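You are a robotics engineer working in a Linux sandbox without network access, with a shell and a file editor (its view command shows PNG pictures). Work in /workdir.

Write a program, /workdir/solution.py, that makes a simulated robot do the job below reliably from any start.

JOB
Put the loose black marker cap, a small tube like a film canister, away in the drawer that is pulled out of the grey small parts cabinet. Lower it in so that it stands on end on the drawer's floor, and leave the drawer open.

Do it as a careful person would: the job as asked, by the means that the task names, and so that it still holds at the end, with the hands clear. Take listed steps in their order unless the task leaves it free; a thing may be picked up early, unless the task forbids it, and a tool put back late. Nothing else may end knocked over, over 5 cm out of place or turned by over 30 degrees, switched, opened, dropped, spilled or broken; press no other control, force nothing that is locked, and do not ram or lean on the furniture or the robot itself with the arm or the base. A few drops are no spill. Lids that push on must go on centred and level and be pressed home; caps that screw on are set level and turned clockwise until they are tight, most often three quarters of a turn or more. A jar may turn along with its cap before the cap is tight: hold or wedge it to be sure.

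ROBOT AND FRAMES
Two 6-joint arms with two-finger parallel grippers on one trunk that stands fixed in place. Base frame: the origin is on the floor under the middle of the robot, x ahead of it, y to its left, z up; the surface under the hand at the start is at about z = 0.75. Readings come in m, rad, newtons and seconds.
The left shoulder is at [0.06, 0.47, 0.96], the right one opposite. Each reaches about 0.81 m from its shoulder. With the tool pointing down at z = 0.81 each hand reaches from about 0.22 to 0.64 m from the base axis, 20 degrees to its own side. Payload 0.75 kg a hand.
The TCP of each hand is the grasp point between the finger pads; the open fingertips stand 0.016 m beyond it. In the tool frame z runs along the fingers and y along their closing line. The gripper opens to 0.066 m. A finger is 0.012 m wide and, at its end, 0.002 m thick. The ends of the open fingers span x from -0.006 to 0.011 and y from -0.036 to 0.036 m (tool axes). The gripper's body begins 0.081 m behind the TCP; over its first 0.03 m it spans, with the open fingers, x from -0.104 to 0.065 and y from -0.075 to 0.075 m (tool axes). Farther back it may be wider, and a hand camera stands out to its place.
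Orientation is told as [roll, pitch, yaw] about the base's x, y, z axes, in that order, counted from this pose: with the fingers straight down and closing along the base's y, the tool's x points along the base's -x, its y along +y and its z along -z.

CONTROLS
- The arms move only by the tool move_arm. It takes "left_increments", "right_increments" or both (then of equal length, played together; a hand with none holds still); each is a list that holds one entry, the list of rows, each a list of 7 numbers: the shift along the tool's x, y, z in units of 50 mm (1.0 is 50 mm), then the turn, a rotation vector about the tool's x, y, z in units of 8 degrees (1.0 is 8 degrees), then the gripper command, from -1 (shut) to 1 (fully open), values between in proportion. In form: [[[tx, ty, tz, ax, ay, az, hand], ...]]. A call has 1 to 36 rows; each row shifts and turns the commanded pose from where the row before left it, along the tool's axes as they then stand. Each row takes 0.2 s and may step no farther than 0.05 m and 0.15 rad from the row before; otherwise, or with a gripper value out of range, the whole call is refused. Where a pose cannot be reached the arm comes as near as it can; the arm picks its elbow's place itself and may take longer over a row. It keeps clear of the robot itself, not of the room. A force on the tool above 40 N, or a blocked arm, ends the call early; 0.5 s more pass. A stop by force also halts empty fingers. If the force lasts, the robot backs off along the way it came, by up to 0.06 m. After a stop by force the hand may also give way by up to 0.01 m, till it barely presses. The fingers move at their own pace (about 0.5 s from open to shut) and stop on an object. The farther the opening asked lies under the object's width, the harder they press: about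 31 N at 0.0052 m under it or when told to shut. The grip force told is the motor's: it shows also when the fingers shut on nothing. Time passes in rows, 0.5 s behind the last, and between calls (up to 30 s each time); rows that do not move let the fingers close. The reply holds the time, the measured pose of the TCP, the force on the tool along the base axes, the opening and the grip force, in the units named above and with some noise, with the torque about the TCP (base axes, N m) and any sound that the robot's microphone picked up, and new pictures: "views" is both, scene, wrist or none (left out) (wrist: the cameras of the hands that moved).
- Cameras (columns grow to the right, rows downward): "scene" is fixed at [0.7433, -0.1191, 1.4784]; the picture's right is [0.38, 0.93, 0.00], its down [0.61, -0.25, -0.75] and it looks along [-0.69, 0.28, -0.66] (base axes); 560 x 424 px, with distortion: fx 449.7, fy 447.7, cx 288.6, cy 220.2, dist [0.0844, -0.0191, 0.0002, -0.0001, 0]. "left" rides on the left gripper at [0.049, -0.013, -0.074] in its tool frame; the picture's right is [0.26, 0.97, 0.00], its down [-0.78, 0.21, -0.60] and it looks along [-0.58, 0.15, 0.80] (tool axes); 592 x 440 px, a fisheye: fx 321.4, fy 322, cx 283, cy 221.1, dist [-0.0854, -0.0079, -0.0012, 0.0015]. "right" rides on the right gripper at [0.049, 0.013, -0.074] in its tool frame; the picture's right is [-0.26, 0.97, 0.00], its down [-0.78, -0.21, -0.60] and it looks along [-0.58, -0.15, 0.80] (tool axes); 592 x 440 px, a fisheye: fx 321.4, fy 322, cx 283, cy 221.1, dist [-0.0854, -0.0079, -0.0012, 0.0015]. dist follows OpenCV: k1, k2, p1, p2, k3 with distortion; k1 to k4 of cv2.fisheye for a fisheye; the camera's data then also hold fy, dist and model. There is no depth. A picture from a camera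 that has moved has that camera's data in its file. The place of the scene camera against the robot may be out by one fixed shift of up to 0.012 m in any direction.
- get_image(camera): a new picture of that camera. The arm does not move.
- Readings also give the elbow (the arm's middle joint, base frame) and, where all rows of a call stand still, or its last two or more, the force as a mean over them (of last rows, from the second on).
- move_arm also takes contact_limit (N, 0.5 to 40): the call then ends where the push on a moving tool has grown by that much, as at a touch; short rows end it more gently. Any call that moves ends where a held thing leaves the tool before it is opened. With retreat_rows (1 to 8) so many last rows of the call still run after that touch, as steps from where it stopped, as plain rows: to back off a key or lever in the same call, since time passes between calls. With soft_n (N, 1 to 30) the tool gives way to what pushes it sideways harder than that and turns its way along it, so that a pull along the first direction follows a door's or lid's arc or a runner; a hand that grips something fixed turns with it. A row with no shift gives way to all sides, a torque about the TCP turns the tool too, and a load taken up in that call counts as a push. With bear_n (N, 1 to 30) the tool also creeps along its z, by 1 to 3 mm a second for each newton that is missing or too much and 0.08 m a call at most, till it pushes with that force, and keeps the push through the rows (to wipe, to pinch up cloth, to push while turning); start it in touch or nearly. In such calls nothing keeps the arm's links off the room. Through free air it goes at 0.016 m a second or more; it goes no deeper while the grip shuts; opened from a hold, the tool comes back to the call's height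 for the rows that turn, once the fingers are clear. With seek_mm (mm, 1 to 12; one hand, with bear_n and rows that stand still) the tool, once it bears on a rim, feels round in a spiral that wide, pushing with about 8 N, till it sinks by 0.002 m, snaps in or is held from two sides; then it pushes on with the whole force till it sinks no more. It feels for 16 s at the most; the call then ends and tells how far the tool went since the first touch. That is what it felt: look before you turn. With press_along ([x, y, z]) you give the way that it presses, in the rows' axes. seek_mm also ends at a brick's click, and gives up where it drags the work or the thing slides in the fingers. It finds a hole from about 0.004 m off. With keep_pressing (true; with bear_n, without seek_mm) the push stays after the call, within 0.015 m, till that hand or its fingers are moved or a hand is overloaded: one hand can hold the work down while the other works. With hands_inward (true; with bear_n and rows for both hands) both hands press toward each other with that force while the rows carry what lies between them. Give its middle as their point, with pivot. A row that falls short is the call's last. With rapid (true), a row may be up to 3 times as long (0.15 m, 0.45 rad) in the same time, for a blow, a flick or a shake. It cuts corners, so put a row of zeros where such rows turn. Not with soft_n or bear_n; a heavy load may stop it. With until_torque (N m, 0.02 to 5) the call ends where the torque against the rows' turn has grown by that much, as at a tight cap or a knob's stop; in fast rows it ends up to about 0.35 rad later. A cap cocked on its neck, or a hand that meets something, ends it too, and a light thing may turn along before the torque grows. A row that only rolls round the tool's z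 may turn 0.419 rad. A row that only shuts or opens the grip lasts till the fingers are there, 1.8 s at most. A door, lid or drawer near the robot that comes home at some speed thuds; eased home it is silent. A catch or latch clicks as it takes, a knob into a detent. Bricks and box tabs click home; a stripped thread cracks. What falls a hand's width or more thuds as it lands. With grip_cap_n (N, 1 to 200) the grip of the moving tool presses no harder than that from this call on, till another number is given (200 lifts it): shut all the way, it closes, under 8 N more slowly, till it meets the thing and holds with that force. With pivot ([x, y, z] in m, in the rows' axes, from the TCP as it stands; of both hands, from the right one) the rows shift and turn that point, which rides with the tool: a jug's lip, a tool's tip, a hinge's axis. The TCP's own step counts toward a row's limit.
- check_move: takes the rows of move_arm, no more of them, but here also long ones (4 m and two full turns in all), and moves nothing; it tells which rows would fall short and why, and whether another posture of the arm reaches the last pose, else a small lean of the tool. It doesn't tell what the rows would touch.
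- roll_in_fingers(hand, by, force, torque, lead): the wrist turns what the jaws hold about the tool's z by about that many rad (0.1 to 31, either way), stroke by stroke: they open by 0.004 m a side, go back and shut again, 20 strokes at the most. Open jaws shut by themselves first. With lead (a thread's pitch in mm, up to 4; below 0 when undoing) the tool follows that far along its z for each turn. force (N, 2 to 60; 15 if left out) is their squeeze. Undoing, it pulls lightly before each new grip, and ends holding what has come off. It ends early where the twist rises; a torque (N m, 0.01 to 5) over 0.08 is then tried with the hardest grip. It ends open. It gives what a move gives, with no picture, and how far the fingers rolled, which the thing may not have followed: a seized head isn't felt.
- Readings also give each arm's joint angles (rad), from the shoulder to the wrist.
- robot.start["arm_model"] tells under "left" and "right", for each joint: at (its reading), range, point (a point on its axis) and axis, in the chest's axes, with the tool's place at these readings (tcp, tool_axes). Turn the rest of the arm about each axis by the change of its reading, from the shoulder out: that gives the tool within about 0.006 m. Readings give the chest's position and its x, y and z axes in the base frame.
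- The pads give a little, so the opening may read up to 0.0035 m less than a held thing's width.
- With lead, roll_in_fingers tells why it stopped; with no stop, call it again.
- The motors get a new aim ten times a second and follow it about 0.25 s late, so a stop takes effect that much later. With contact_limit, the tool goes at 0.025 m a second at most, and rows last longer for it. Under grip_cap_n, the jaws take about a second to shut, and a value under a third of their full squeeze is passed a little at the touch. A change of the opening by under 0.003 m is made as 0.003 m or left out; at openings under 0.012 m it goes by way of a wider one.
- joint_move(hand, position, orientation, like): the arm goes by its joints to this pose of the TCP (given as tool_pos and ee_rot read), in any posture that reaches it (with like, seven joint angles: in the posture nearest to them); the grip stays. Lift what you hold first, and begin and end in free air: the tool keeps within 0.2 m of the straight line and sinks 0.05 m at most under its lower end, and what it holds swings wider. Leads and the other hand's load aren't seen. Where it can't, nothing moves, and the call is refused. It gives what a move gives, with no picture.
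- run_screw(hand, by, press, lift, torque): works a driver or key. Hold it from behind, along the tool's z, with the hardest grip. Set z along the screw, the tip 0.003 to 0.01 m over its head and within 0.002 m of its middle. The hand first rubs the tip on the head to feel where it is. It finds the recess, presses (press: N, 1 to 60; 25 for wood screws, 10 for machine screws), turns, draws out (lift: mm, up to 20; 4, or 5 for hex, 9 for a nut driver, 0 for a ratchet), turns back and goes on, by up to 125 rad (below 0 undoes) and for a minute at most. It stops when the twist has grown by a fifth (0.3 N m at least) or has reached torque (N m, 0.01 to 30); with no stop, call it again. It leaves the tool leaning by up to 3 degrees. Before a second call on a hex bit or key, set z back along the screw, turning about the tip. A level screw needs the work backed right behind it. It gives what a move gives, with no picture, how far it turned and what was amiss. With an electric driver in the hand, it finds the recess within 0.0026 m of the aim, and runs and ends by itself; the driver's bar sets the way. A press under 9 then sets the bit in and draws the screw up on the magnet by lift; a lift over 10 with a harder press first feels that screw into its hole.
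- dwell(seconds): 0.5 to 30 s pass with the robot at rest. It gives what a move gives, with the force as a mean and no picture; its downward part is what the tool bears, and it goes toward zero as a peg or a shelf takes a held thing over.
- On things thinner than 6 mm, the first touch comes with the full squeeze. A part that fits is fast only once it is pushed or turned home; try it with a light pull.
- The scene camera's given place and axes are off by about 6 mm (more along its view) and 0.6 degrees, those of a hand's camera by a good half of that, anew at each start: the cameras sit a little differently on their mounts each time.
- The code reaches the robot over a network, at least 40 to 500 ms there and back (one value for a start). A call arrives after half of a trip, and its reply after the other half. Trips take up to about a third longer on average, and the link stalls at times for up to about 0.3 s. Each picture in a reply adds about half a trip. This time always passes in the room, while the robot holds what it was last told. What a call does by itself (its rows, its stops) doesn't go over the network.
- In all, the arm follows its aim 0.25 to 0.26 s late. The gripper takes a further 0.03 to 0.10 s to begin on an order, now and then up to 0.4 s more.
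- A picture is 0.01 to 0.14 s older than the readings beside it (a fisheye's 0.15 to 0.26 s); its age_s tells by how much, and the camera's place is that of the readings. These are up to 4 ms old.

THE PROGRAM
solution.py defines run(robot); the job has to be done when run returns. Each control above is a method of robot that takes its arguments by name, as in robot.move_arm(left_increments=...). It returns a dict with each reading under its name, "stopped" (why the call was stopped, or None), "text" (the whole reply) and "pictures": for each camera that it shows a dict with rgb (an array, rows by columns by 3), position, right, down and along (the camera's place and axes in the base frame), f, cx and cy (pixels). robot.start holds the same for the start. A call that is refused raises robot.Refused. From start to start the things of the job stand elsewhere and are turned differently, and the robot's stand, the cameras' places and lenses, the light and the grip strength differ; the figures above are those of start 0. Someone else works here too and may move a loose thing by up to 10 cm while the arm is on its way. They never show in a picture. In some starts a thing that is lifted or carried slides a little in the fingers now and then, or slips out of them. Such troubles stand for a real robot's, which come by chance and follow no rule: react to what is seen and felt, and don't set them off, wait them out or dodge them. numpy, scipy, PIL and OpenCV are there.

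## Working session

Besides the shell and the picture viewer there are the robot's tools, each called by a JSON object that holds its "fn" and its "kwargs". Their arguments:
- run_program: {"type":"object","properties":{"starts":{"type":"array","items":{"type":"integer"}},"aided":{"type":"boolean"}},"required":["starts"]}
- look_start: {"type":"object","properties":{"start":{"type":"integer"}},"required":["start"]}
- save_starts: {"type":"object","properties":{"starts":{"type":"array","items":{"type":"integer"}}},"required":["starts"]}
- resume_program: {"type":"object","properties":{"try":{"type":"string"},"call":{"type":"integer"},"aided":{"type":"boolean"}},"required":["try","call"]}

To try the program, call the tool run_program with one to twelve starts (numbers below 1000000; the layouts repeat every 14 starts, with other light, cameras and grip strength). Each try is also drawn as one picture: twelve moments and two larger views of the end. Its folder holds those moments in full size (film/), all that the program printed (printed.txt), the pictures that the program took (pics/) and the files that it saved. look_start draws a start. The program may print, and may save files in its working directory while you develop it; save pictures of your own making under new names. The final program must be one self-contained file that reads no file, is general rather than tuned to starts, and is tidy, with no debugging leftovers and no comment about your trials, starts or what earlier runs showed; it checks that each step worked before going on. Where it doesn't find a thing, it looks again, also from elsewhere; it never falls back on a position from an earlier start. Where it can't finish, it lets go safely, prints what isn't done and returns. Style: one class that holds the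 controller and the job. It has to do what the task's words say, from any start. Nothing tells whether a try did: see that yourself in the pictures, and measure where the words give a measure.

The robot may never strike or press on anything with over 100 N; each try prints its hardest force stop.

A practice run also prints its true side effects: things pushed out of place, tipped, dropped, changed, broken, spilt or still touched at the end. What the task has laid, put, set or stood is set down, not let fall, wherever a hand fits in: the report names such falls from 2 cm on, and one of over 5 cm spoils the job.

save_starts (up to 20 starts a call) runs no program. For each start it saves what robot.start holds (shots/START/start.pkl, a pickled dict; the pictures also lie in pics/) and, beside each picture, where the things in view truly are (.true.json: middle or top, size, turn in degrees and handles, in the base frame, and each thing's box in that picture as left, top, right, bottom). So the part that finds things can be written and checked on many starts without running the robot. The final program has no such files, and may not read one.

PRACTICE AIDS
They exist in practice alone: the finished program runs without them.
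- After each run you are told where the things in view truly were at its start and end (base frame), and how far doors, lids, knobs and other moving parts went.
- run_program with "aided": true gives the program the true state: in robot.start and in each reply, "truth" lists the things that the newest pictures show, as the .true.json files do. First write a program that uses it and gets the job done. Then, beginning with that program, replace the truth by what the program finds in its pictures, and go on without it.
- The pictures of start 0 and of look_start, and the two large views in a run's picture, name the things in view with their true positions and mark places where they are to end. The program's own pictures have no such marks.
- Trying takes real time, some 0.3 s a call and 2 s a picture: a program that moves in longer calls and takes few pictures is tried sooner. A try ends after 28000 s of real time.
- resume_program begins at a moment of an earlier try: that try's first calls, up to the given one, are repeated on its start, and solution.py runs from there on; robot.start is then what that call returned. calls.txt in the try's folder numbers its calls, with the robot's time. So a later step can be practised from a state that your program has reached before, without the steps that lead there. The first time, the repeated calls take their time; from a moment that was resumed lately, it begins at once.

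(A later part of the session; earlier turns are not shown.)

```bash
cd /workdir; cat my/p1_geom.py my/p2_vision.py
```

```text
"""Stand the loose marker cap on end in the open drawer of the small parts cabinet.

The cap and the cabinet are found by fitting their outlines to the pictures. The hand
cameras also show how far each hand lies from its readings, and the joints' friction is
made up for in every move. Where one arm cannot reach both the cap and the drawer, the cap
is stood on the mat between them and the other arm takes it from there.

A pose is a pair (position, rotation matrix). Lengths are in m, angles in rad.
"""
import itertools
from types import SimpleNamespace

import cv2
import numpy as np
from scipy.ndimage import binary_dilation, binary_opening, distance_transform_edt, map_coordinates
from scipy.spatial.transform import Rotation

HANDS = ("left", "right")
X, Y, Z = np.eye(3)
IDENTITY = (np.zeros(3), np.eye(3))
FINGERS_DOWN = np.diag([-1.0, 1.0, -1.0])
TABLE, TABLE_EDGE = 0.75, 0.25

CAP_RADIUS, CAP_LENGTH = 0.009, 0.046

# The cabinet's frame: on the table under its front face, on the open drawer's middle line,
# with x pointing into the cabinet.
CABINET_DEPTH, CABINET_HEIGHT = 0.2, 0.175
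CABINET_NEAR_SIDE, CABINET_FAR_SIDE = 0.076, 0.224
DRAWER_OUT, DRAWER_HALF_WIDTH, DRAWER_WALL = 0.1305, 0.069, 0.002
DRAWER_UNDERSIDE, DRAWER_FLOOR, DRAWER_RIM = 0.0923, 0.0945, 0.168
TAB_LENGTH, TAB_HALF_WIDTH, TAB_HEIGHT = 0.0217, 0.025, 0.137

# The grid on which the crates beside the work are mapped.
CELL, CRATE_HEIGHT = 0.02, 0.24
ROOM = np.stack(np.mgrid[0.1:0.9:CELL, -0.9:0.9:CELL, TABLE:TABLE + 0.4:CELL], axis=-1)

# One finger in the tool's frame, with y counted outward from its gripping face.
FINGER_HULL = np.array([
    [0.009, 0.0, 0.016], [-0.001, 0.0, 0.016], [0.009, 0.002, 0.016], [-0.001, 0.002, 0.016],
    [0.026, 0.008, -0.042], [0.028, 0.025, -0.044], [0.024, 0.007, -0.075], [0.024, 0.028, -0.075],
    [-0.029, 0.007, -0.054], [-0.029, 0.027, -0.054], [-0.029, 0.007, -0.075], [-0.029, 0.028, -0.075]])
FINGER_OUTLINE = np.array([
    [0.0148, 0.0158, -0.0166], [0.0086, 0.0037, 0.0134], [0.0067, 0.0, 0.0158],
    [-0.0016, 0.0, 0.0158], [-0.0201, 0.0050, -0.0371]])
FULL_OPENING = 0.066
PAD = np.array([0.003, 0.0, 0.011])
HAND_BOXES = np.array([
    [[-0.036, -0.075, -0.105], [0.036, 0.075, -0.075]],     # rail
    [[0.036, -0.025, -0.095], [0.063, 0.025, -0.068]],      # camera
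    [[-0.104, -0.030, -0.150], [-0.036, 0.030, -0.100]],    # bracket
    [[-0.035, -0.035, -0.235], [0.035, 0.035, -0.105]]])    # wrist

SHOULDER, ELBOW, FOREARM_ROLL, WRIST, WRIST_ROLL = 1, 2, 3, 4, 5
LEAST_ELBOW_BEND = 0.7      # on a straighter arm the joints' friction reads as a large force
WRIST_REACH, HAND_LENGTH = 0.595, 0.2
LEAST_CLEARANCE = 0.006
EASY_EFFORT = 2.0
APPROACH = 0.09
RELEASE_GAP = 0.02


def turn(vector):
    """The rotation matrix of a rotation vector."""
    return cv2.Rodrigues(np.asarray(vector, float))[0]


def turn_vector(matrix):
    return Rotation.from_matrix(matrix).as_rotvec()


def unit(vector):
    return vector / (np.linalg.norm(vector, axis=-1, keepdims=True) + 1e-12)


def into_base(pose, points):
    return pose[0] + np.asarray(points) @ pose[1].T


def into_frame(pose, points):
    return (np.asarray(points) - pose[0]) @ pose[1]


def compose(outer, inner):
    return into_base(outer, inner[0]), outer[1] @ inner[1]


def relative(outer, pose):
    return into_frame(outer, pose[0]), outer[1].T @ pose[1]


def raised(pose, height):
    return pose[0] + Z * height, pose[1]


def backed_off(pose, distance):
    return pose[0] - pose[1][:, 2] * distance, pose[1]


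def hand_rotation(yaw, lean):
    """The tool's axes with the fingers leaning from straight down toward the direction of yaw."""
    return turn(Z * yaw) @ turn(-Y * lean) @ FINGERS_DOWN


def lean_of(rotation):
    return np.arccos(np.clip(-rotation[2, 2], -1, 1))


def adjusted(pose, change):
    """A pose shifted along the base axes and turned about its own by the six numbers given."""
    return pose[0] + change[:3], pose[1] @ turn(change[3:6])


def project(view, camera, points):
    """The pixels of points, for a view's lens at the given camera pose."""
    local = into_frame(camera, points)
    k = view.dist
    if view.fisheye:
        across = np.hypot(local[..., 0], local[..., 1]) + 1e-12
        angle = np.minimum(np.arctan2(across, local[..., 2]), 1.5)
        bent = angle * np.polyval([k[3], k[2], k[1], k[0], 1], angle ** 2)
        flat = local[..., :2] * (bent / across)[..., None]
    else:
        x, y = np.moveaxis(local[..., :2] / np.maximum(local[..., 2:], 1e-3), -1, 0)
        r2 = np.minimum(x * x + y * y, 1.5)
        gain = np.polyval([k[4], k[1], k[0], 1], r2)
        flat = np.stack([x * gain + 2 * k[2] * x * y + k[3] * (r2 + 2 * x * x),
                         y * gain + 2 * k[3] * x * y + k[2] * (r2 + 2 * y * y)], axis=-1)
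    return flat * view.focal + view.centre


def point_at_height(view, camera, pixel, height):
    """Where a pixel's ray comes down to a height, or None if it does not."""
    flat = ((np.asarray(pixel, float) - view.centre) / view.focal).reshape(1, 1, 2)
    undistort = cv2.fisheye.undistortPoints if view.fisheye else cv2.undistortPoints
    ray = camera[1] @ unit(np.append(undistort(flat, np.eye(3), view.dist).ravel(), 1))
    if ray[2] > -0.15:
        return None
    return camera[0] + ray * (height - camera[0][2]) / ray[2]


def sample(image, pixels, outside=0.0):
    return map_coordinates(image, [pixels[..., 1], pixels[..., 0]], output=np.float32, order=1, cval=outside)


def line_samples(start, end, bright, count):
    """Rows of (point, tangent, direction of the brighter side) along an edge."""
    start, end = np.asarray(start, float), np.asarray(end, float)
    points = start + np.linspace(0.08, 0.92, count)[:, None] * (end - start)
    return np.stack(np.broadcast_arrays(points, unit(end - start), unit(np.asarray(bright, float))), axis=1)


def cap_outline(eye, inner_rim=False):
    """Samples of the cap's silhouette from an eye, in the cap's frame (z along its axis).

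    The end that faces the eye may shine, so no side of its rim counts as the brighter one.
    """
    radial = ring(1.0, 40)
    wall_seen = radial @ eye > CAP_RADIUS
    parts = []
    for end in (-Z, Z):
        facing = end @ eye > CAP_LENGTH / 2
        rim = radial[(wall_seen != facing) | (facing and inner_rim)]
        parts.append(np.stack([CAP_RADIUS * rim + end * CAP_LENGTH / 2, np.cross(Z, rim),
                               (rim + end) * (not facing)], axis=1))
    distance = np.hypot(eye[0], eye[1])
    if distance > 1.5 * CAP_RADIUS:
        count = int(5 + 12 * distance / np.linalg.norm(eye))
        for sign in (-1, 1):
            out = turn(Z * (np.arctan2(eye[1], eye[0]) + sign * np.arccos(CAP_RADIUS / distance))) @ X
            parts.append(line_samples(CAP_RADIUS * out - Z * CAP_LENGTH / 2,
                                      CAP_RADIUS * out + Z * CAP_LENGTH / 2, out, count))
    return np.concatenate(parts)


def cabinet_box(side):
    """The low and high corner of the cabinet's body, which lies to one side of the drawer."""
    low, high = sorted((-side * CABINET_NEAR_SIDE, side * CABINET_FAR_SIDE))
    return np.array([[0, low, 0], [CABINET_DEPTH, high, CABINET_HEIGHT]])


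def hidden_by(box, points, eye):
    """Which points a box hides from an eye."""
    with np.errstate(divide="ignore", invalid="ignore"):
        near, far = ((corner - points) / (eye - points) for corner in (box[0] + 5e-4, box[1] - 5e-4))
    enter, leave = np.minimum(near, far).max(axis=1), np.maximum(near, far).min(axis=1)
    return (enter < leave) & (leave > 0)


def cabinet_outline(eye, side):
    """Samples of the drawer's silhouette and of the edges of the cabinet's top."""
    body = cabinet_box(side)
    drawer = np.array([[-DRAWER_OUT, -DRAWER_HALF_WIDTH, DRAWER_UNDERSIDE], [0, DRAWER_HALF_WIDTH, DRAWER_RIM]])
    tab = np.array([[-DRAWER_OUT - TAB_LENGTH, -TAB_HALF_WIDTH, TAB_HEIGHT - 0.004],
                    [-DRAWER_OUT, TAB_HALF_WIDTH, TAB_HEIGHT]])
    parts = []
    for box, spacing in ((drawer, 0.005), (tab, 0.005), (body, 0.01)):
        faces = [(axis, end) for axis in range(3) for end in (0, 1)]
        seen = {face: (eye[face[0]] - box[face[1], face[0]]) * (face[1] - 0.5) > 0 for face in faces}
        for first, second in itertools.combinations(faces, 2):
            if box is body:
                wanted = second == (2, 1) and first[0] != 2
            else:
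                wanted = first[0] != second[0] and first != (0, 1) and seen[first] != seen[second]
            if wanted:
                ends = box.copy()
                for axis, end in (first, second):
                    ends[:, axis] = box[end, axis]
                inward = (box.mean(axis=0) - ends.mean(axis=0)) * ((1, 1, 0) if box is body else 1)
                count = int(np.linalg.norm(ends[1] - ends[0]) / spacing)
                parts.append(line_samples(*ends, inward, count))
    samples = np.concatenate(parts)
    hidden = [hidden_by(box, samples[:, 0], eye) for box in (body, drawer, tab)]
    return samples[~np.any(hidden, axis=0)]


def both_fingers(points, opening):
    """Points of one finger, placed on each of the two."""
    return [(points + Y * opening / 2) * (1, side, 1) for side in (-1, 1)]


def finger_outline(opening):
    """Samples of the fingertips' silhouettes, in the tool's frame."""
    parts = []
    for corners in both_fingers(FINGER_OUTLINE, opening):
        for first, last, count in ((0, 1, 14), (2, 3, 8), (3, 4, 14)):
            outward = (corners[first] + corners[last]) / 2 - corners.mean(axis=0)
            parts.append(line_samples(corners[first], corners[last], outward, count))
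    return np.concatenate(parts)


def wire(corners, count):
    """Points along all the lines between some corners."""
    return np.concatenate([np.linspace(a, b, count) for a, b in itertools.combinations(corners, 2)])


def shell(box, spacing):
    """Points on the surface of a box."""
    lines = [np.linspace(low, high, int((high - low) / spacing) + 2) for low, high in box.T]
    points = np.stack(np.meshgrid(*lines), axis=-1).reshape(-1, 3)
    return points[np.any(np.isclose(points, box[0]) | np.isclose(points, box[1]), axis=1)]


def ring(radius, count=12):
    angles = np.linspace(0, 2 * np.pi, count, endpoint=False)
    return radius * np.stack([np.cos(angles), np.sin(angles), 0 * angles], axis=1)


def cabinet_obstacles(side):
    """Boxes to keep off: the body, what may stand on it, and the drawer's walls and tab."""
    body = cabinet_box(side)
    front, edge, inner = -DRAWER_OUT, DRAWER_HALF_WIDTH, DRAWER_HALF_WIDTH - DRAWER_WALL
    return np.array([
        body, body + [[0.07, 0, 0], [0, 0, 0.075]],
        [[front, -edge, DRAWER_UNDERSIDE], [front + DRAWER_WALL, edge, DRAWER_RIM]],
        [[front, -edge, DRAWER_UNDERSIDE], [0, -inner, DRAWER_RIM]],
        [[front, inner, DRAWER_UNDERSIDE], [0, edge, DRAWER_RIM]],
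        [[front - TAB_LENGTH, -TAB_HALF_WIDTH, TAB_HEIGHT - 0.006], [front, TAB_HALF_WIDTH, TAB_HEIGHT]]])


def resting_pose(held, spot, yaw, standing):
    """The tool's pose at which a held cap stands, or lies, on a spot."""
    axis = FINGERS_DOWN @ held[1][:, 2]
    wanted = Z * np.sign(axis[2]) if standing else unit(axis * (1, 1, 0))
    levelling = unit(np.cross(axis, wanted)) * np.arccos(np.clip(axis @ wanted, -1, 1))
    rotation = turn(Z * yaw) @ turn(levelling) @ FINGERS_DOWN
    return spot + Z * (CAP_LENGTH / 2 if standing else CAP_RADIUS) - rotation @ held[0], rotation


class CapStower:
    """The controller of both arms and the job."""

    def __init__(self, robot):
        self.robot = robot
        self.reading = robot.start
        self.arms = {hand: self.make_arm(hand) for hand in HANDS}
        self.bias = {name: np.zeros(6) for name in HANDS + ("scene",)}
        self.mounts = {hand: None for hand in HANDS}
        self.hand_body = np.concatenate([shell(box, 0.012) for box in HAND_BOXES])
        self.finger = wire(FINGER_HULL, 7)
        self.seen = {what: np.zeros(ROOM.shape[:3], bool) for what in ("crate", "free", "mat")}
        self.room = np.ones(ROOM.shape[:3])
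        self.cabinet = None
        self.surveyor = None
        self.onward = {}
        self.cap = None
        self.empty_spots = []
        self.holder = None
        self.held = None
        self.set_in_drawer = False
        self.done = False

    # ---------------------------------------------------------------- pictures

    def make_view(self, name, picture):
        """A picture with its lens, its camera's place and the channels that the fits use."""
        axes = np.array([picture["right"], picture["down"], picture["along"]], float).T
        camera = np.array(picture["position"], float), Rotation.from_matrix(axes).as_matrix()
        holder = self.read_pose(name) if name in HANDS else camera
        bias = self.bias_at(name, holder) if name in HANDS else self.bias[name]
        rgb = cv2.GaussianBlur(picture["rgb"].astype(np.float32), (0, 0), 0.8)
        red, green, blue = np.moveaxis(rgb, 2, 0)
        low, high = rgb.min(axis=2), rgb.max(axis=2)
        view = SimpleNamespace(
            name=name, holder=holder, mount=relative(holder, camera), bias=bias,
            focal=np.array([picture["f"], picture.get("fy", picture["f"])]),
            centre=np.array([picture["cx"], picture["cy"]]), fisheye=picture.get("model") == "fisheye",
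            dist=np.array(picture.get("dist", np.zeros(5)), float),
            whiteness=low, lightness=np.maximum(2 * green - red, high),
            mat=((green > 1.25 * red + 6) & (green > 0.9 * blue)).astype(np.float32),
            pale=((low > 75) & (low > 0.75 * high)).astype(np.float32),
            coloured=((high > 1.7 * low + 12) & (green < 0.8 * high)).astype(np.float32),
            clear=np.ones(low.shape, np.float32))
        if name in HANDS:
            self.correct_mount(view)
            self.mask_hand(view)
        return view

    def correct_mount(self, view):
        """Find how a hand camera sits on its mount from where it sees the open fingertips."""
        opening = self.reading[f"{view.name}_grip_width"]
        best = self.mounts[view.name]
        if (best is None or best.quality < 0.95) and opening > 0.06:
            outline = finger_outline(opening)
            for shift in itertools.product((0, -0.004, 0.004), repeat=3):
                own = self.from_tool(view, np.array([*shift, 0, 0, 0]))
                fit = self.fit_outline(own, view.lightness, lambda eye: outline, IDENTITY,
                                       pose_spread=[0] * 6, bias_spread=[0.003] * 3 + [0.005] * 3, search=0)
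                if fit.quality > (0.65 if best is None else best.quality):
                    best = SimpleNamespace(pose=adjusted(view.mount, fit.bias), quality=fit.quality)
        if best is not None:
            self.mounts[view.name], view.mount = best, best.pose

    @staticmethod
    def from_tool(view, bias):
        """A hand camera's view with the tool's frame in place of the base's."""
        return SimpleNamespace(**{**vars(view), "holder": view.mount, "mount": IDENTITY, "bias": bias})

    def mask_hand(self, view):
        """Rule out the fingers and the black corners of a hand camera's picture."""
        height, width = view.clear.shape
        hidden = np.zeros((height, width), np.uint8)
        for corners in both_fingers(FINGER_HULL, self.reading[f"{view.name}_grip_width"]):
            pixels = project(view, view.mount, wire(corners, 6))
            cv2.fillConvexPoly(hidden, cv2.convexHull(np.round(pixels).astype(np.int32)), 1)
        rows, columns = np.mgrid[:height, :width]
        hidden[np.hypot(columns - width / 2, rows - height / 2) > 0.49 * width] = 1
        view.clear = 1 - cv2.dilate(hidden, np.ones((5, 5), np.uint8)).astype(np.float32)

    def map_room(self, view):
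        """Note where a view shows the mat and the coloured crates, and how far each cell is from a crate."""
        pixels = project(view, self.camera_of(view), ROOM)
        crates = cv2.morphologyEx(view.coloured * view.clear, cv2.MORPH_OPEN, np.ones((7, 7), np.uint8))
        crates = cv2.dilate(crates, np.ones((15, 15), np.uint8))
        shown = {"crate": crates, "free": np.maximum(view.mat, view.pale) * (1 - crates), "mat": view.mat}
        for what, image in shown.items():
            self.seen[what] |= sample(image * view.clear, pixels) > 0.5
        taken = self.seen["crate"] & ~self.seen["free"] & (ROOM[..., 2] < TABLE + CRATE_HEIGHT)
        footing = (taken.sum(axis=2) > 3) & ~self.seen["mat"][..., 0] & (ROOM[..., 0, 0] > TABLE_EDGE)
        taken &= binary_dilation(binary_opening(footing), iterations=2)[..., None]
        taken = np.logical_or.accumulate(taken[..., ::-1], axis=2)[..., ::-1]
        if taken.any():
            self.room = CELL * distance_transform_edt(~taken)

    @staticmethod
    def camera_of(view, bias=None):
        return compose(adjusted(view.holder, view.bias if bias is None else bias), view.mount)

    def fit_outline(self, view, image, outline, pose, pose_spread, bias_spread, search):
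        """Fit a thing's pose and the camera's bias so that its outline lies on the image's edges.

        The spreads tell how far each of the six numbers may be off, and `search` how many
        pixels the outline may be. The quality is the share of the outline that met an edge.
        """
        spread = np.concatenate([pose_spread, bias_spread, [0.3]])
        free = np.flatnonzero(spread)

        def state(x):
            return adjusted(pose, x[:6]), view.bias + x[6:12]

        def pixels(x, points):
            thing, bias = state(x)
            return project(view, self.camera_of(view, bias), into_base(thing, points))

        def trace(x):
            thing, bias = state(x)
            samples = outline(into_frame(thing, self.camera_of(view, bias)[0]))
            here = pixels(x, samples[:, 0])
            along, bright = (pixels(x, samples[:, 0] + 1e-4 * samples[:, k]) - here for k in (1, 2))
            normals = unit(along)[:, ::-1] * (1, -1)
            shown = sample(image, here + 3 * normals) - sample(image, here - 3 * normals)
            sense = np.where(samples[:, 2].any(axis=1), (normals * bright).sum(axis=1), shown)
            return samples[:, 0], here, np.where(sense[:, None] < 0, -normals, normals)

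        def solve(x, points, edges, normals, scale):
            def misses(x):
                return ((pixels(x, points) - edges) * normals).sum(axis=1) + x[12]
            for _ in range(3):
                miss = misses(x)
                slopes = np.stack([(misses(x + 1e-3 * spread * np.eye(13)[k]) - miss) / 1e-3 for k in free], axis=1)
                weighted = slopes.T / (1 + (miss / scale) ** 2) / scale ** 2
                step = np.linalg.solve(weighted @ slopes + np.eye(len(free)),
                                       weighted @ miss + x[free] / spread[free])
                x = x.copy()
                x[free] -= step * spread[free]
            return x

        x = np.zeros(13)
        points, here, normals = trace(x)
        if search:
            shift = self.best_shift(view, image, here, normals, search)
            x = solve(x, points, here + shift, normals, 3.0)
        size = np.ptp(here, axis=0).max()
        for reach in (8, 6, 4, 3, 2, 2, 1.5):
            reach = min(reach, max(2, size / 6))
            points, here, normals = trace(x)
            seen = sample(view.clear, here) > 0.99
            offsets, found = self.find_edges(image, here, normals, reach)
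            found &= seen
            if found.sum() < 8:
                break
            edges = here + offsets[:, None] * normals
            x = solve(x, points[found], edges[found], normals[found], max(0.6, reach / 3))
        points, here, normals = trace(x)
        seen = sample(view.clear, here) > 0.99
        offsets, found = self.find_edges(image, here, normals, 3)
        met = seen & found & (np.abs(offsets - x[12]) < 1.0)
        thing, bias = state(x)
        return SimpleNamespace(pose=thing, bias=bias, met=int(met.sum()), quality=met.sum() / max(seen.sum(), 20),
                               strain=np.linalg.norm(x[free] / spread[free]), pixels=here, seen=seen, hits=met)

    @staticmethod
    def best_shift(view, image, pixels, normals, search):
        """The shift in the picture that lays an outline best on edges of the right sense."""
        smooth = cv2.GaussianBlur(np.log(image + 20), (0, 0), 2.0)
        slope_y, slope_x = (slope * view.clear for slope in np.gradient(smooth))
        steps = np.arange(-search, search + 1, 2.0)
        shifts = np.stack(np.meshgrid(steps, steps), axis=-1).reshape(-1, 2)
        tried = pixels + shifts[:, None]
        slopes = sample(slope_x, tried) * normals[:, 0] + sample(slope_y, tried) * normals[:, 1]
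        scores = np.clip(slopes, -0.02, 0.08).sum(axis=1) * (1 - 0.1 * np.linalg.norm(shifts, axis=1) / search)
        return shifts[scores.argmax()]

    @staticmethod
    def find_edges(image, pixels, normals, reach):
        """How far along each normal the image brightens most steeply, and whether it clearly does."""
        steps = np.arange(-reach - 1, reach + 1.1, 0.25)
        line = pixels[:, None] + steps[:, None] * normals[:, None]
        aside = (normals[:, ::-1] * (1, -1))[:, None]
        profile = sum(sample(image, line + k * aside, np.nan) for k in (-1, 0, 1)) / 3
        rise = np.nan_to_num(profile[:, 8:] - profile[:, :-8])
        best = rise.argmax(axis=1)
        rows = np.arange(len(best))
        found = (rise[rows, best] > 4 + 0.04 * profile[rows, best]) & (best > 0) & (best < rise.shape[1] - 1)
        return steps[4:-4][best], found

    # ---------------------------------------------------------------- finding things

    @staticmethod
    def bias_spread(view, share=1.0):
        """How far a camera's pose may be off, but for a level shift, which goes to the thing's place."""
        spread = [0, 0, 0.012] + [0.012] * 3 if view.name == "scene" else [0, 0, 0.006] + [0.04] * 3
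        return share * np.array(spread)

    def search_cabinet(self, view):
        """Look for the cabinet with its open drawer anywhere in one view; the best fit or None."""
        cell, half = 0.006, 0.27
        xs, ys = np.meshgrid(np.arange(-0.1, 1.05, cell), np.arange(-0.9, 0.9, cell), indexing="ij")

        def paleness(height):
            pixels = project(view, self.camera_of(view), np.stack([xs, ys, 0 * xs + TABLE + height], axis=-1))
            return sample(view.clear * (1.5 * view.pale - 0.5 - 0.5 * view.mat), pixels)

        top = paleness(CABINET_HEIGHT)
        solid = np.min([paleness(h) for h in np.linspace(DRAWER_UNDERSIDE + 0.004, DRAWER_RIM - 0.004, 3)], axis=0)
        grid = np.stack(np.meshgrid(*[np.arange(-half, half + cell / 2, cell)] * 2, [0], indexing="ij"), axis=-1)[:, :, 0]
        candidates = []
        for side, yaw in itertools.product((1, -1), np.radians(np.arange(-90, 91, 7.5))):
            x, y, _ = np.moveaxis(grid @ turn(Z * yaw), -1, 0)
            beyond_drawer = np.maximum(-DRAWER_OUT - x, np.abs(y) - DRAWER_HALF_WIDTH)
            beyond_body = np.max([-x, -CABINET_NEAR_SIDE - side * y, side * y - CABINET_FAR_SIDE], axis=0)
            drawer, around = (beyond_drawer < 0) & (x < 0), (np.abs(beyond_drawer - 0.02) < 0.016) & (x < -0.03)
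            body, beside = (beyond_body < 0) & (x < 0.12), (np.abs(beyond_body - 0.02) < 0.016) & (x < 0.12) & (x > 0)
            score = sum(cv2.filter2D(evidence, -1, weight * (inside / inside.sum() - outside / outside.sum()),
                                     borderType=cv2.BORDER_CONSTANT)
                        for evidence, inside, outside, weight in ((solid, drawer, around, 1), (top, body, beside, 0.5)))
            at = np.unravel_index(score.argmax(), score.shape)
            candidates.append((score[at], side, (np.array([xs[at], ys[at], TABLE]), turn(Z * yaw))))
        candidates.sort(key=lambda candidate: -candidate[0])
        fits = [self.fit_cabinet(view, pose, side, [0.03, 0.03, 0, 0, 0, 0.15], 1.0, 10)
                for score, side, pose in candidates[:4] if score > 1.0]
        return max(filter(None, fits), key=lambda fit: fit.met * fit.quality, default=None)

    def fit_cabinet(self, view, pose, side, spread, bias_share, search):
        fit = self.fit_outline(view, view.whiteness, lambda eye: cabinet_outline(eye, side), pose,
                               spread, self.bias_spread(view, bias_share), search)
        fit.side = side
        return fit if fit.quality > 0.6 and fit.met > 45 else None

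    def search_cap(self, view):
        """Fits of the cap to every dark spot of its size on the mat or in the drawer, best first."""
        camera = self.camera_of(view)
        span = int(np.clip(1.4 * CAP_LENGTH * view.focal[0] / (camera[0][2] - TABLE), 21, 121)) | 1
        ground = cv2.morphologyEx(view.lightness, cv2.MORPH_CLOSE, np.ones((span, span), np.uint8))
        dark = (view.lightness < 0.6 * ground) & (view.mat + view.coloured < 0.5) | (view.lightness < 0.4 * ground)
        dark = cv2.morphologyEx((dark & (view.clear > 0)).astype(np.uint8), cv2.MORPH_OPEN, np.ones((3, 3), np.uint8))
        count, _, stats, middles = cv2.connectedComponentsWithStats(dark)
        fits = []
        for area, middle in zip(stats[1:, cv2.CC_STAT_AREA], middles[1:]):
            floor = self.floor_seen_at(view, middle)
            point = point_at_height(view, camera, middle, floor + CAP_RADIUS)
            if point is None or not (0.1 < point[0] < 0.95 and abs(point[1]) < 0.85):
                continue
            side_on = 2 * CAP_RADIUS * CAP_LENGTH * (view.focal[0] / np.linalg.norm(point - camera[0])) ** 2
            if not 0.15 < area / side_on < 2.5:
                continue
            guesses = [(point_at_height(view, camera, middle, floor + CAP_LENGTH / 2), np.eye(3))]
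            guesses += [(point, turn(Z * heading) @ turn(Y * np.pi / 2)) for heading in np.arange(4) * np.pi / 4]
            fits += [self.fit_cap(view, guess, 6) for guess in guesses]
        return sorted(filter(None, fits), key=lambda fit: -fit.score)

    def floor_seen_at(self, view, pixel):
        """The height of the drawer's floor if a pixel looks into the drawer, else the table's."""
        point = point_at_height(view, self.camera_of(view), pixel, TABLE + DRAWER_RIM)
        if point is not None and self.over_drawer(point, 0.01):
            around = pixel + 25 * unit(np.array(list(itertools.product((-1, 0, 1), repeat=2)), float))
            if sample(view.mat, around).mean() < 0.3:
                return TABLE + DRAWER_FLOOR
        return TABLE

    def over_drawer(self, point, margin=0.0):
        if self.cabinet is None:
            return False
        x, y, _ = into_frame(self.cabinet.pose, point)
        return -DRAWER_OUT - margin < x < margin and abs(y) < DRAWER_HALF_WIDTH + margin

    def in_drawer(self, point):
        return self.over_drawer(point) and point[2] > TABLE + DRAWER_UNDERSIDE

    def fit_cap(self, view, pose, search):
        """Fit the cap as it stands or lies near a pose; None if the picture does not bear that out."""
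        standing = abs(pose[1][2, 2]) > 0.7
        spread = [0.02, 0.02, 0, 0 if standing else 0.5, 0, 0]
        fit = self.fit_outline(view, view.lightness, cap_outline, pose, spread, self.bias_spread(view, 0.5), search)
        middle = fit.pixels.mean(axis=0)
        outside = fit.pixels + unit(fit.pixels - middle) * (3 + 0.3 * np.ptp(fit.pixels, axis=0).min())
        outside = outside[sample(view.clear, outside) > 0.99]
        if fit.quality < 0.7 or len(outside) < 15 or sample(view.coloured, middle[None])[0] > 0.5:
            return None
        inside = sample(view.lightness, middle + 0.5 * (fit.pixels - middle))
        around = sample(view.lightness, outside)
        if self.in_drawer(fit.pose[0]):
            ground = sample(view.mat, outside) < 0.5
        else:
            ground = sample(np.maximum(view.mat, view.pale), outside) > 0.5
            ground &= sample(view.mat, outside).mean() > 0.5
        if np.mean(ground & (around > 1.3 * np.median(inside))) < 0.75 or np.median(inside) > 0.6 * np.median(around):
            return None
        fit.standing, fit.camera = standing, view.name
        fit.score = 0.5 * (fit.quality + fit.met / len(fit.pixels)) - 0.02 * fit.strain
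        return fit

    def fit_held_cap(self, view):
        """The cap's pose in the fingers, also after it has slid or swung there; None if it is not made out."""
        own = self.from_tool(view, np.zeros(6))
        best = None
        for slide, swing in itertools.product((0, 0.006, 0.012, -0.006), (0, 0.3, -0.3, 0.6, -0.6)):
            guess = PAD + turn(Y * swing) @ (self.held[0] + Z * slide - PAD), turn(Y * swing) @ self.held[1]
            fit = self.fit_outline(own, view.lightness, lambda eye: cap_outline(eye, True), guess,
                                   [0.003, 0.0007, 0.003, 0.02, 0.04, 0], [0] * 6, 0)
            if best is None or fit.met > best.met:
                best = fit
            if best.quality > 0.85:
                break
        return best if best.quality > 0.6 else None
```

```bash
cd /workdir; cat my/p3_motion.py my/p4_plan.py
```

```text
    # ---------------------------------------------------------------- arms

    def make_arm(self, hand):
        """An arm's chain of joints in the base frame, and what is known of its state."""
        model = self.reading["arm_model"][hand]
        chest = np.array(self.reading["chest position"], float), np.array(self.reading["chest axes"], float).T
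        used = [k for k, axis in enumerate(model["axis"]) if np.any(axis)]
        tool = np.array(model["tcp"], float), Rotation.from_matrix(np.transpose(model["tool_axes"])).as_matrix()
        return SimpleNamespace(
            used=used, zero=np.array(model["at"])[used], limits=np.array(model["range"])[used],
            points=into_base(chest, np.array(model["point"])[used]),
            axes=unit(np.array(model["axis"])[used] @ chest[1].T), tool=compose(chest, tool),
            command=None, opening=FULL_OPENING,
            sag=np.array([0, -0.0195, -0.008, 0, 0, 0]), drag=np.array([0.0035, 0.018, 0.008, 0.003, 0.005, 0.004]))

    def forward(self, hand, joints):
        """The tool's pose at some joint angles, with the joints' points and axes."""
        arm = self.arms[hand]
        link, points, axes = IDENTITY, [], []
        for point, axis, angle in zip(arm.points, arm.axes, joints - arm.zero):
            points.append(into_base(link, point))
            axes.append(link[1] @ axis)
            rotation = turn(axis * angle)
            link = compose(link, (point - rotation @ point, rotation))
        return compose(link, arm.tool), np.array(points), np.array(axes)

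    def inverse(self, hand, pose, near):
        """The joint angles near some others that give a pose, or None."""
        joints = np.array(near, float)
        for _ in range(30):
            tool, points, axes = self.forward(hand, joints)
            miss = np.concatenate([pose[0] - tool[0], turn_vector(pose[1] @ tool[1].T)])
            if np.abs(miss).max() < 1e-5:
                return joints
            jacobian = np.hstack([np.cross(axes, tool[0] - points), axes]).T
            step = np.linalg.solve(jacobian.T @ jacobian + 1e-6 * np.eye(6), jacobian.T @ miss)
            joints += step * min(1, 0.4 / np.abs(step).max())
        return None

    def read_pose(self, hand):
        rotation = Rotation.from_euler("xyz", self.reading[f"{hand}_ee_rot"]).as_matrix()
        return np.array(self.reading[f"{hand}_tool_pos"], float), rotation @ FINGERS_DOWN

    def wrist_axes(self, hand, pose):
        """The tool's axes with the wrist's roll undone, in its own frame; a hand's twist is kept in these."""
        across = np.cross(Z, pose[0] - self.arms[hand].points[SHOULDER]) @ pose[1]
        return turn(Z * np.arctan2(-across[0], across[1]))

    def bias_at(self, hand, pose):
        """How far a hand truly lies from its readings at a pose."""
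        bias = self.bias[hand]
        return np.concatenate([bias[:3], self.wrist_axes(hand, pose) @ bias[3:]])

    def learn_bias(self, view, fit):
        view.bias = fit.bias
        axes = self.wrist_axes(view.name, view.holder) if view.name in HANDS else np.eye(3)
        self.bias[view.name] = np.concatenate([fit.bias[:3], fit.bias[3:] @ axes])

    def as_true(self, hand, pose):
        return adjusted(pose, self.bias_at(hand, pose))

    def as_read(self, hand, pose):
        return adjusted(pose, -self.bias_at(hand, pose))

    def true_pose(self, hand):
        return self.as_true(hand, self.read_pose(hand))

    def read_joints(self, hand):
        rough = np.array(self.reading[f"{hand}_joint angles"])[self.arms[hand].used]
        fine = self.inverse(hand, self.read_pose(hand), rough)
        return rough if fine is None else fine

    def reset_command(self, hand):
        """Make the commanded pose a known one, about where the hand is."""
        arm = self.arms[hand]
        position, rotation = self.forward(hand, self.read_joints(hand) + arm.sag)[0]
        angles = Rotation.from_matrix(rotation @ FINGERS_DOWN).as_euler("xyz")
        self.reading = self.robot.joint_move(hand=hand, position=position.tolist(), orientation=angles.tolist(),
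                                             like=self.reading[f"{hand}_joint angles"])
        arm.command = position, rotation

    def send(self, hand, aims, openings=None):
        """Command a row for each set of joint angles."""
        arm = self.arms[hand]
        if arm.command is None:
            self.reset_command(hand)
        rows = []
        for joints, opening in zip(aims, itertools.repeat(arm.opening) if openings is None else openings):
            start, goal = arm.command, self.forward(hand, joints)[0]
            shift, rotation = relative(start, goal)
            vector = turn_vector(rotation)
            count = int(max(np.linalg.norm(shift) / 0.048, np.linalg.norm(vector) / 0.14)) + 1
            for k in range(count):
                rows.append([*(shift @ turn(vector * k / count) / count / 0.05).tolist(),
                             *(np.degrees(vector) / count / 8).tolist(), float(2 * opening / FULL_OPENING - 1)])
            arm.command, arm.opening = goal, opening
        for first in range(0, len(rows), 36):
            self.reading = self.robot.move_arm(**{f"{hand}_increments": [rows[first:first + 36]]})
            if self.reading["stopped"]:
                arm.command = self.read_pose(hand)
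                raise RuntimeError(f"the {hand} arm was stopped: {self.reading['stopped']}")

    def follow(self, hand, joints_at, seconds):
        """Follow a path of joint angles, leading each joint by as much as it trails.

        The last row takes the lead away again, so that the arm rests without creeping.
        """
        arm = self.arms[hand]
        shares = np.linspace(0, 1, int(seconds / 0.2) + 2)
        shares = shares ** 2 * (3 - 2 * shares)
        path = np.array([joints_at(share) for share in shares])
        ways = np.clip(np.diff(path, axis=0) / np.diff(shares)[:, None] / 0.003, -1, 1)
        aims = list(path[1:] + arm.sag + ways * arm.drag)
        self.send(hand, aims + [aims[-1], aims[-1], path[-1] + arm.sag])
        short = np.clip(path[-1] - self.read_joints(hand), -0.015, 0.015)
        arm.sag += 0.35 * short * np.abs(ways[-1])
        arm.drag = np.maximum(arm.drag + 0.1 * short * ways[-1], 0.001)

    def move(self, hand, goal, speed=0.06):
        """Go straight to a true pose."""
        start, goal = self.read_pose(hand), self.as_read(hand, goal)
        shift, vector = goal[0] - start[0], turn_vector(start[1].T @ goal[1])
        near = self.read_joints(hand)

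        def joints_at(share):
            joints = self.inverse(hand, (start[0] + share * shift, start[1] @ turn(share * vector)), near)
            if joints is None:
                raise RuntimeError(f"the {hand} arm cannot go straight to its goal")
            return joints

        self.follow(hand, joints_at, max(np.linalg.norm(shift) / speed, np.linalg.norm(vector) / 0.3))

    def settle(self, hand, goal, tolerance=0.002, speed=0.06):
        """Go straight to a true pose and correct what the friction has left over."""
        for _ in range(3):
            self.move(hand, goal, speed)
            if np.linalg.norm(self.true_pose(hand)[0] - goal[0]) < tolerance:
                break

    def set_fingers(self, hand, opening):
        """Open or shut the fingers gently; an opening of 0 grips firmly."""
        arm = self.arms[hand]
        now = self.reading[f"{hand}_grip_width"]
        openings = [*np.linspace(now, opening, int(abs(opening - now) / 0.006) + 2)[1:], opening, opening]
        self.send(hand, [self.read_joints(hand) + arm.sag] * len(openings), np.clip(openings, 0, FULL_OPENING))

    def look(self, name):
        self.reading = {**self.reading, **self.robot.get_image(camera=name)}
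        view = self.make_view(name, self.reading["pictures"][name])
        self.map_room(view)
        return view

    # ---------------------------------------------------------------- planning

    def posture(self, hand, pose, ease=0.1):
        """Joint angles that reach a true pose with some ease to spare, or None."""
        arm = self.arms[hand]
        pose = self.as_read(hand, pose)
        outward = backed_off(pose, HAND_LENGTH)[0] - arm.points[SHOULDER]
        if np.linalg.norm(outward) > WRIST_REACH or np.linalg.norm(outward[:2]) < 0.15:
            return None
        waist = np.arctan2(outward[1], outward[0]) * arm.axes[0, 2]
        joints = self.inverse(hand, pose, [waist, 0.4, 1.3, 0, 1.3, 0])
        if joints is None or np.any(joints < arm.limits[:, 0] + 0.1) or np.any(joints > arm.limits[:, 1] - 0.1):
            return None
        if joints[ELBOW] < LEAST_ELBOW_BEND + ease or joints[WRIST] < 0.2 + ease or abs(joints[FOREARM_ROLL]) > 1.8:
            return None
        return joints

    def clearance(self, hand, joints, opening, held=None):
        """The least gap from the hand or forearm to the table, the robot's stand, a crate or the cabinet."""
        tool, joint_points, _ = self.forward(hand, joints)
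        tool = self.as_true(hand, tool)
        tips = both_fingers(self.finger, opening)
        if held is not None:
            tips += [into_base(held, ring(CAP_RADIUS) + Z * height) for height in (-CAP_LENGTH / 2, CAP_LENGTH / 2)]
        forearm = np.linspace(joint_points[ELBOW], joint_points[WRIST], 12) - Z * 0.035
        body = np.concatenate([into_base(tool, self.hand_body), forearm])
        points = np.concatenate([into_base(tool, np.concatenate(tips)), body])
        gaps = [body[:, 2].min() - TABLE, np.maximum(points[:, 0] - 0.17, points[:, 2] - TABLE - 0.05).min(),
                map_coordinates(self.room, (points - ROOM[0, 0, 0]).T / CELL, order=1, mode="nearest").min() - CELL]
        if self.cabinet is not None:
            local = into_frame(self.cabinet.pose, points)
            for low, high in cabinet_obstacles(self.cabinet.side):
                gaps.append(np.linalg.norm(local - np.clip(local, low, high), axis=1).min())
        return min(gaps)

    def on_open_mat(self, spot):
        """Whether the mat has been seen all round a spot."""
        return self.seen["mat"][..., 0][np.linalg.norm(ROOM[:, :, 0] - spot, axis=-1) < 0.05].all()

    def effort(self, hand, poses, opening, held=None):
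        """How awkward some poses are for an arm; infinite if one is out of reach or not clear."""
        postures = []
        for pose in poses:
            postures.append(self.posture(hand, pose))
            if postures[-1] is None:
                return np.inf
        gap = min(self.clearance(hand, joints, opening, held) for joints in postures)
        if gap < LEAST_CLEARANCE:
            return np.inf
        stretch = max(0, 1.2 - min(joints[ELBOW] for joints in postures))
        return (6 * stretch ** 2 + 2 * lean_of(poses[0][1]) ** 2 + 0.5 * postures[0][FOREARM_ROLL] ** 2
                + 0.1 * postures[0][WRIST_ROLL] ** 2 + (0.012 / gap) ** 2)

    def yaws(self, hand, point, widest):
        """Yaws for the hand at a point, to either side of the way the arm points there."""
        outward = point - self.arms[hand].points[SHOULDER]
        return np.arctan2(outward[1], outward[0]) + np.radians(np.arange(-widest, widest + 1, 20))

    def plan_place(self, hand, held, spots, standing, widest=80):
        """The easiest way to set a held cap down on one of some spots, or None."""
        opening = 2 * CAP_RADIUS + RELEASE_GAP + (CAP_LENGTH - 2 * CAP_RADIUS) * abs(held[1][1, 2])
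        best = None
        for spot in spots:
            rise = self.rise_from(spot)
            for yaw in self.yaws(hand, spot, widest):
                pose = resting_pose(held, spot, yaw, standing)
                effort = self.effort(hand, [pose, raised(pose, rise), raised(pose, rise / 2)], opening, held)
                if effort < (np.inf if best is None else best.effort):
                    best = SimpleNamespace(effort=effort, spot=spot, yaw=yaw, standing=standing, rise=rise,
                                           opening=min(opening, FULL_OPENING))
        return best

    def rise_from(self, spot):
        """How far the cap is held over a spot before it is lowered: in the drawer, clear of the rim."""
        return DRAWER_RIM - DRAWER_FLOOR + 0.02 if self.in_drawer(spot) else 0.025

    def plan_into_drawer(self, hand, held):
        if abs(held[1][2, 2]) < np.cos(np.radians(33)):
            return None
        offsets = np.vstack([np.zeros(3), ring(0.01, 4)]) + [-DRAWER_OUT / 2, 0, DRAWER_FLOOR]
        return self.plan_place(hand, held, into_base(self.cabinet.pose, offsets), True)

    def grasps(self, hand, cap):
        """Ways to take the cap, easiest first; each holds the tool's pose in the cap's frame."""
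        centre, in_drawer = cap.pose[0], self.in_drawer(cap.pose[0])
        if cap.standing:
            rotations = [hand_rotation(yaw, np.radians(lean)) for yaw in self.yaws(hand, centre, 80)
                         for lean in (0, 5, 10, 15, 20, 25, 30, 40, 50)]
        else:
            heading = np.arctan2(cap.pose[1][1, 2], cap.pose[1][0, 2])
            rotations = [hand_rotation(heading + way * np.pi, np.radians(lean)) for way in (0, 1)
                         for lean in (-48, -42, -30, -15, 0, 15, 30, 42, 48)]
            rotations += [hand_rotation(heading + way * np.pi, np.radians(lean)) for way in (-0.5, 0.5)
                          for lean in (-20, -10, 0, 10, 20, 35)]
        found = []
        for rotation in rotations:
            higher = np.interp(np.degrees(lean_of(rotation)), (10, 20, 30), (0, 0.007, 0.009)) if cap.standing else 0
            pose = centre + Z * higher - rotation @ PAD, rotation
            endwise = abs(rotation[:, 1] @ cap.pose[1][:, 2]) > 0.7
            opening = 2 * CAP_RADIUS + RELEASE_GAP if in_drawer and not endwise else FULL_OPENING
            effort = self.effort(hand, [pose, backed_off(pose, APPROACH), backed_off(pose, APPROACH / 2),
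                                        raised(pose, 0.025)], opening)
            if effort < np.inf:
                found.append(SimpleNamespace(hand=hand, effort=effort + endwise, opening=opening, direct=False,
                                             grip=relative(cap.pose, pose), held=relative(pose, cap.pose)))
        return sorted(found, key=lambda grasp: grasp.effort)

    def plan_direct_grasp(self, cap, drawer_efforts):
        """The easiest grasp from which the same arm can stand the cap in the drawer, or None."""
        best = None
        for hand in HANDS if cap.standing else ():
            for grasp in self.grasps(hand, cap):
                key = hand, round(grasp.held[1][2, 2], 4)
                if key not in drawer_efforts:
                    place = self.plan_into_drawer(hand, grasp.held)
                    drawer_efforts[key] = np.inf if place is None else place.effort
                grasp.effort, grasp.direct = grasp.effort + drawer_efforts[key], True
                if grasp.effort < (np.inf if best is None else best.effort):
                    best = grasp
        return best

    def plan_grasp(self, cap):
        """A grasp that leads into the drawer or else to a better place on the mat; None if there is none."""
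        direct = self.plan_direct_grasp(cap, {})
        if direct is not None and direct.effort < EASY_EFFORT:
            return direct
        grasp = min((grasp for hand in HANDS for grasp in self.grasps(hand, cap)), default=None,
                    key=lambda grasp: grasp.effort + (0 if self.can_stand(grasp.held) else 10))
        if direct is not None:
            relay = self.plan_onto_mat(grasp.hand, grasp.held)
            if relay is None or direct.effort < grasp.effort + relay.effort:
                return direct
        return grasp

    @staticmethod
    def can_stand(held):
        """Whether the hand keeps off the table when a cap held like this is stood on it."""
        return abs(held[1][2, 2]) > np.cos(np.radians(56))

    def plan_onto_mat(self, hand, held):
        """Where to set a held cap down on the mat, with the effort of going on from there; or None."""
        standing = self.can_stand(held)
        shoulders = np.array([arm.points[SHOULDER] for arm in self.arms.values()])
        spots = np.array(list(itertools.product(np.arange(0.27, 0.5, 0.03), np.arange(-0.3, 0.31, 0.03), [TABLE])))
        drawer_efforts, plans, leading_on = {}, [], 0
        for spot in sorted(spots, key=lambda spot: np.linalg.norm(spot - shoulders, axis=1).max()):
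            if self.over_drawer(spot, 0.05) or not self.on_open_mat(spot):
                continue
            plan = self.plan_place(hand, held, [spot], standing, widest=120)
            if plan is None:
                continue
            if standing and tuple(spot) not in self.onward:
                cap = SimpleNamespace(pose=(spot + Z * CAP_LENGTH / 2, np.eye(3)), standing=True)
                self.onward[tuple(spot)] = self.plan_direct_grasp(cap, drawer_efforts)
            onward = self.onward[tuple(spot)] if standing else None
            plan.effort += 20 if onward is None else 0.5 + onward.effort
            plans.append(plan)
            leading_on += onward is not None or not standing
            if leading_on == 5 or len(plans) == 20:
                break
        return min(plans, key=lambda plan: plan.effort, default=None)

    def plan_delivery(self, hand, held):
        """Where to take a held cap: into the drawer, unless a stop on the mat makes that easier."""
        plan = self.plan_into_drawer(hand, held)
        if plan is not None and plan.effort < EASY_EFFORT:
            return plan
        return min(filter(None, (plan, self.plan_onto_mat(hand, held))), key=lambda plan: plan.effort, default=None)

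    def plan_look(self, hand, point, distance):
        """A pose from which a hand's camera looks steeply down on a point, or None."""
        options = []
        for lean, yaw, extra in itertools.product((0, 10, 20, 35, 50), self.yaws(hand, point, 60), (0, 0.06, 0.14)):
            rotation = hand_rotation(yaw, np.radians(lean))
            pose = point - rotation @ (np.array([-0.15, 0, 1]) * (distance + extra)), rotation
            joints = self.posture(hand, pose)
            if joints is not None and self.clearance(hand, joints, FULL_OPENING) > 0.03:
                options.append((self.effort(hand, [pose], FULL_OPENING) + 0.02 * lean + 10 * extra, pose))
        return min(options, key=lambda option: option[0], default=(None, None))[1]

    def posture_above(self, hand, pose, height):
        """Joint angles for a pose lifted to a height, drawn toward the shoulder as far as needed."""
        inward = unit((self.arms[hand].points[SHOULDER] - pose[0]) * (1, 1, 0))
        pose = raised(pose, max(0, height - pose[0][2]))
        postures = (self.posture(hand, (pose[0] + inward * pull, pose[1])) for pull in np.arange(0, 0.25, 0.015))
        return next((joints for joints in postures if joints is not None), None)

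    def travel(self, hand, goal):
        """Go to a true pose through free air, by the lowest route that is clear."""
        start, last = self.true_pose(hand), self.posture(hand, goal, ease=0)
        if last is None:
            raise RuntimeError(f"the {hand} arm cannot reach its goal")
        first = self.read_joints(hand)
        opening, held = self.reading[f"{hand}_grip_width"], self.held if hand == self.holder else None
        needed = min(0.015, *(self.clearance(hand, joints, opening, held) - 0.003 for joints in (first, last)))
        far = np.linalg.norm((goal[0] - start[0])[:2]) > 0.15
        heights = [max(start[0][2], goal[0][2]), TABLE + 0.23, TABLE + 0.33]
        routes = [] if far and held is None else [[]]
        for height in heights[2 if far and held is None else 0:]:
            routes.append([self.posture_above(hand, pose, height) for pose in (start, goal)])
            routes.append([self.posture(hand, backed_off(start, APPROACH))] + routes[-1])
        for route in routes:
            stops = [first] + [joints for joints in route if joints is not None] + [last]
            legs = [(a, b) for a, b in zip(stops, stops[1:]) if np.abs(b - a).max() > 1e-3]
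            if all(self.clearance(hand, joints, opening, held) >= max(needed, 0.002) for a, b in legs
                   for joints in np.linspace(a, b, int(np.abs(b - a).max() / 0.02) + 2)[1:]):
                break
        else:
            raise RuntimeError(f"there is no clear route for the {hand} hand")
        for _, end in legs:
            begin = self.read_joints(hand)
            seconds = np.max(np.abs(end - begin) / (0.3, 0.3, 0.3, 0.5, 0.5, 0.6))
            self.follow(hand, lambda share: begin + share * (end - begin), seconds)
            self.check_grip(hand)
```

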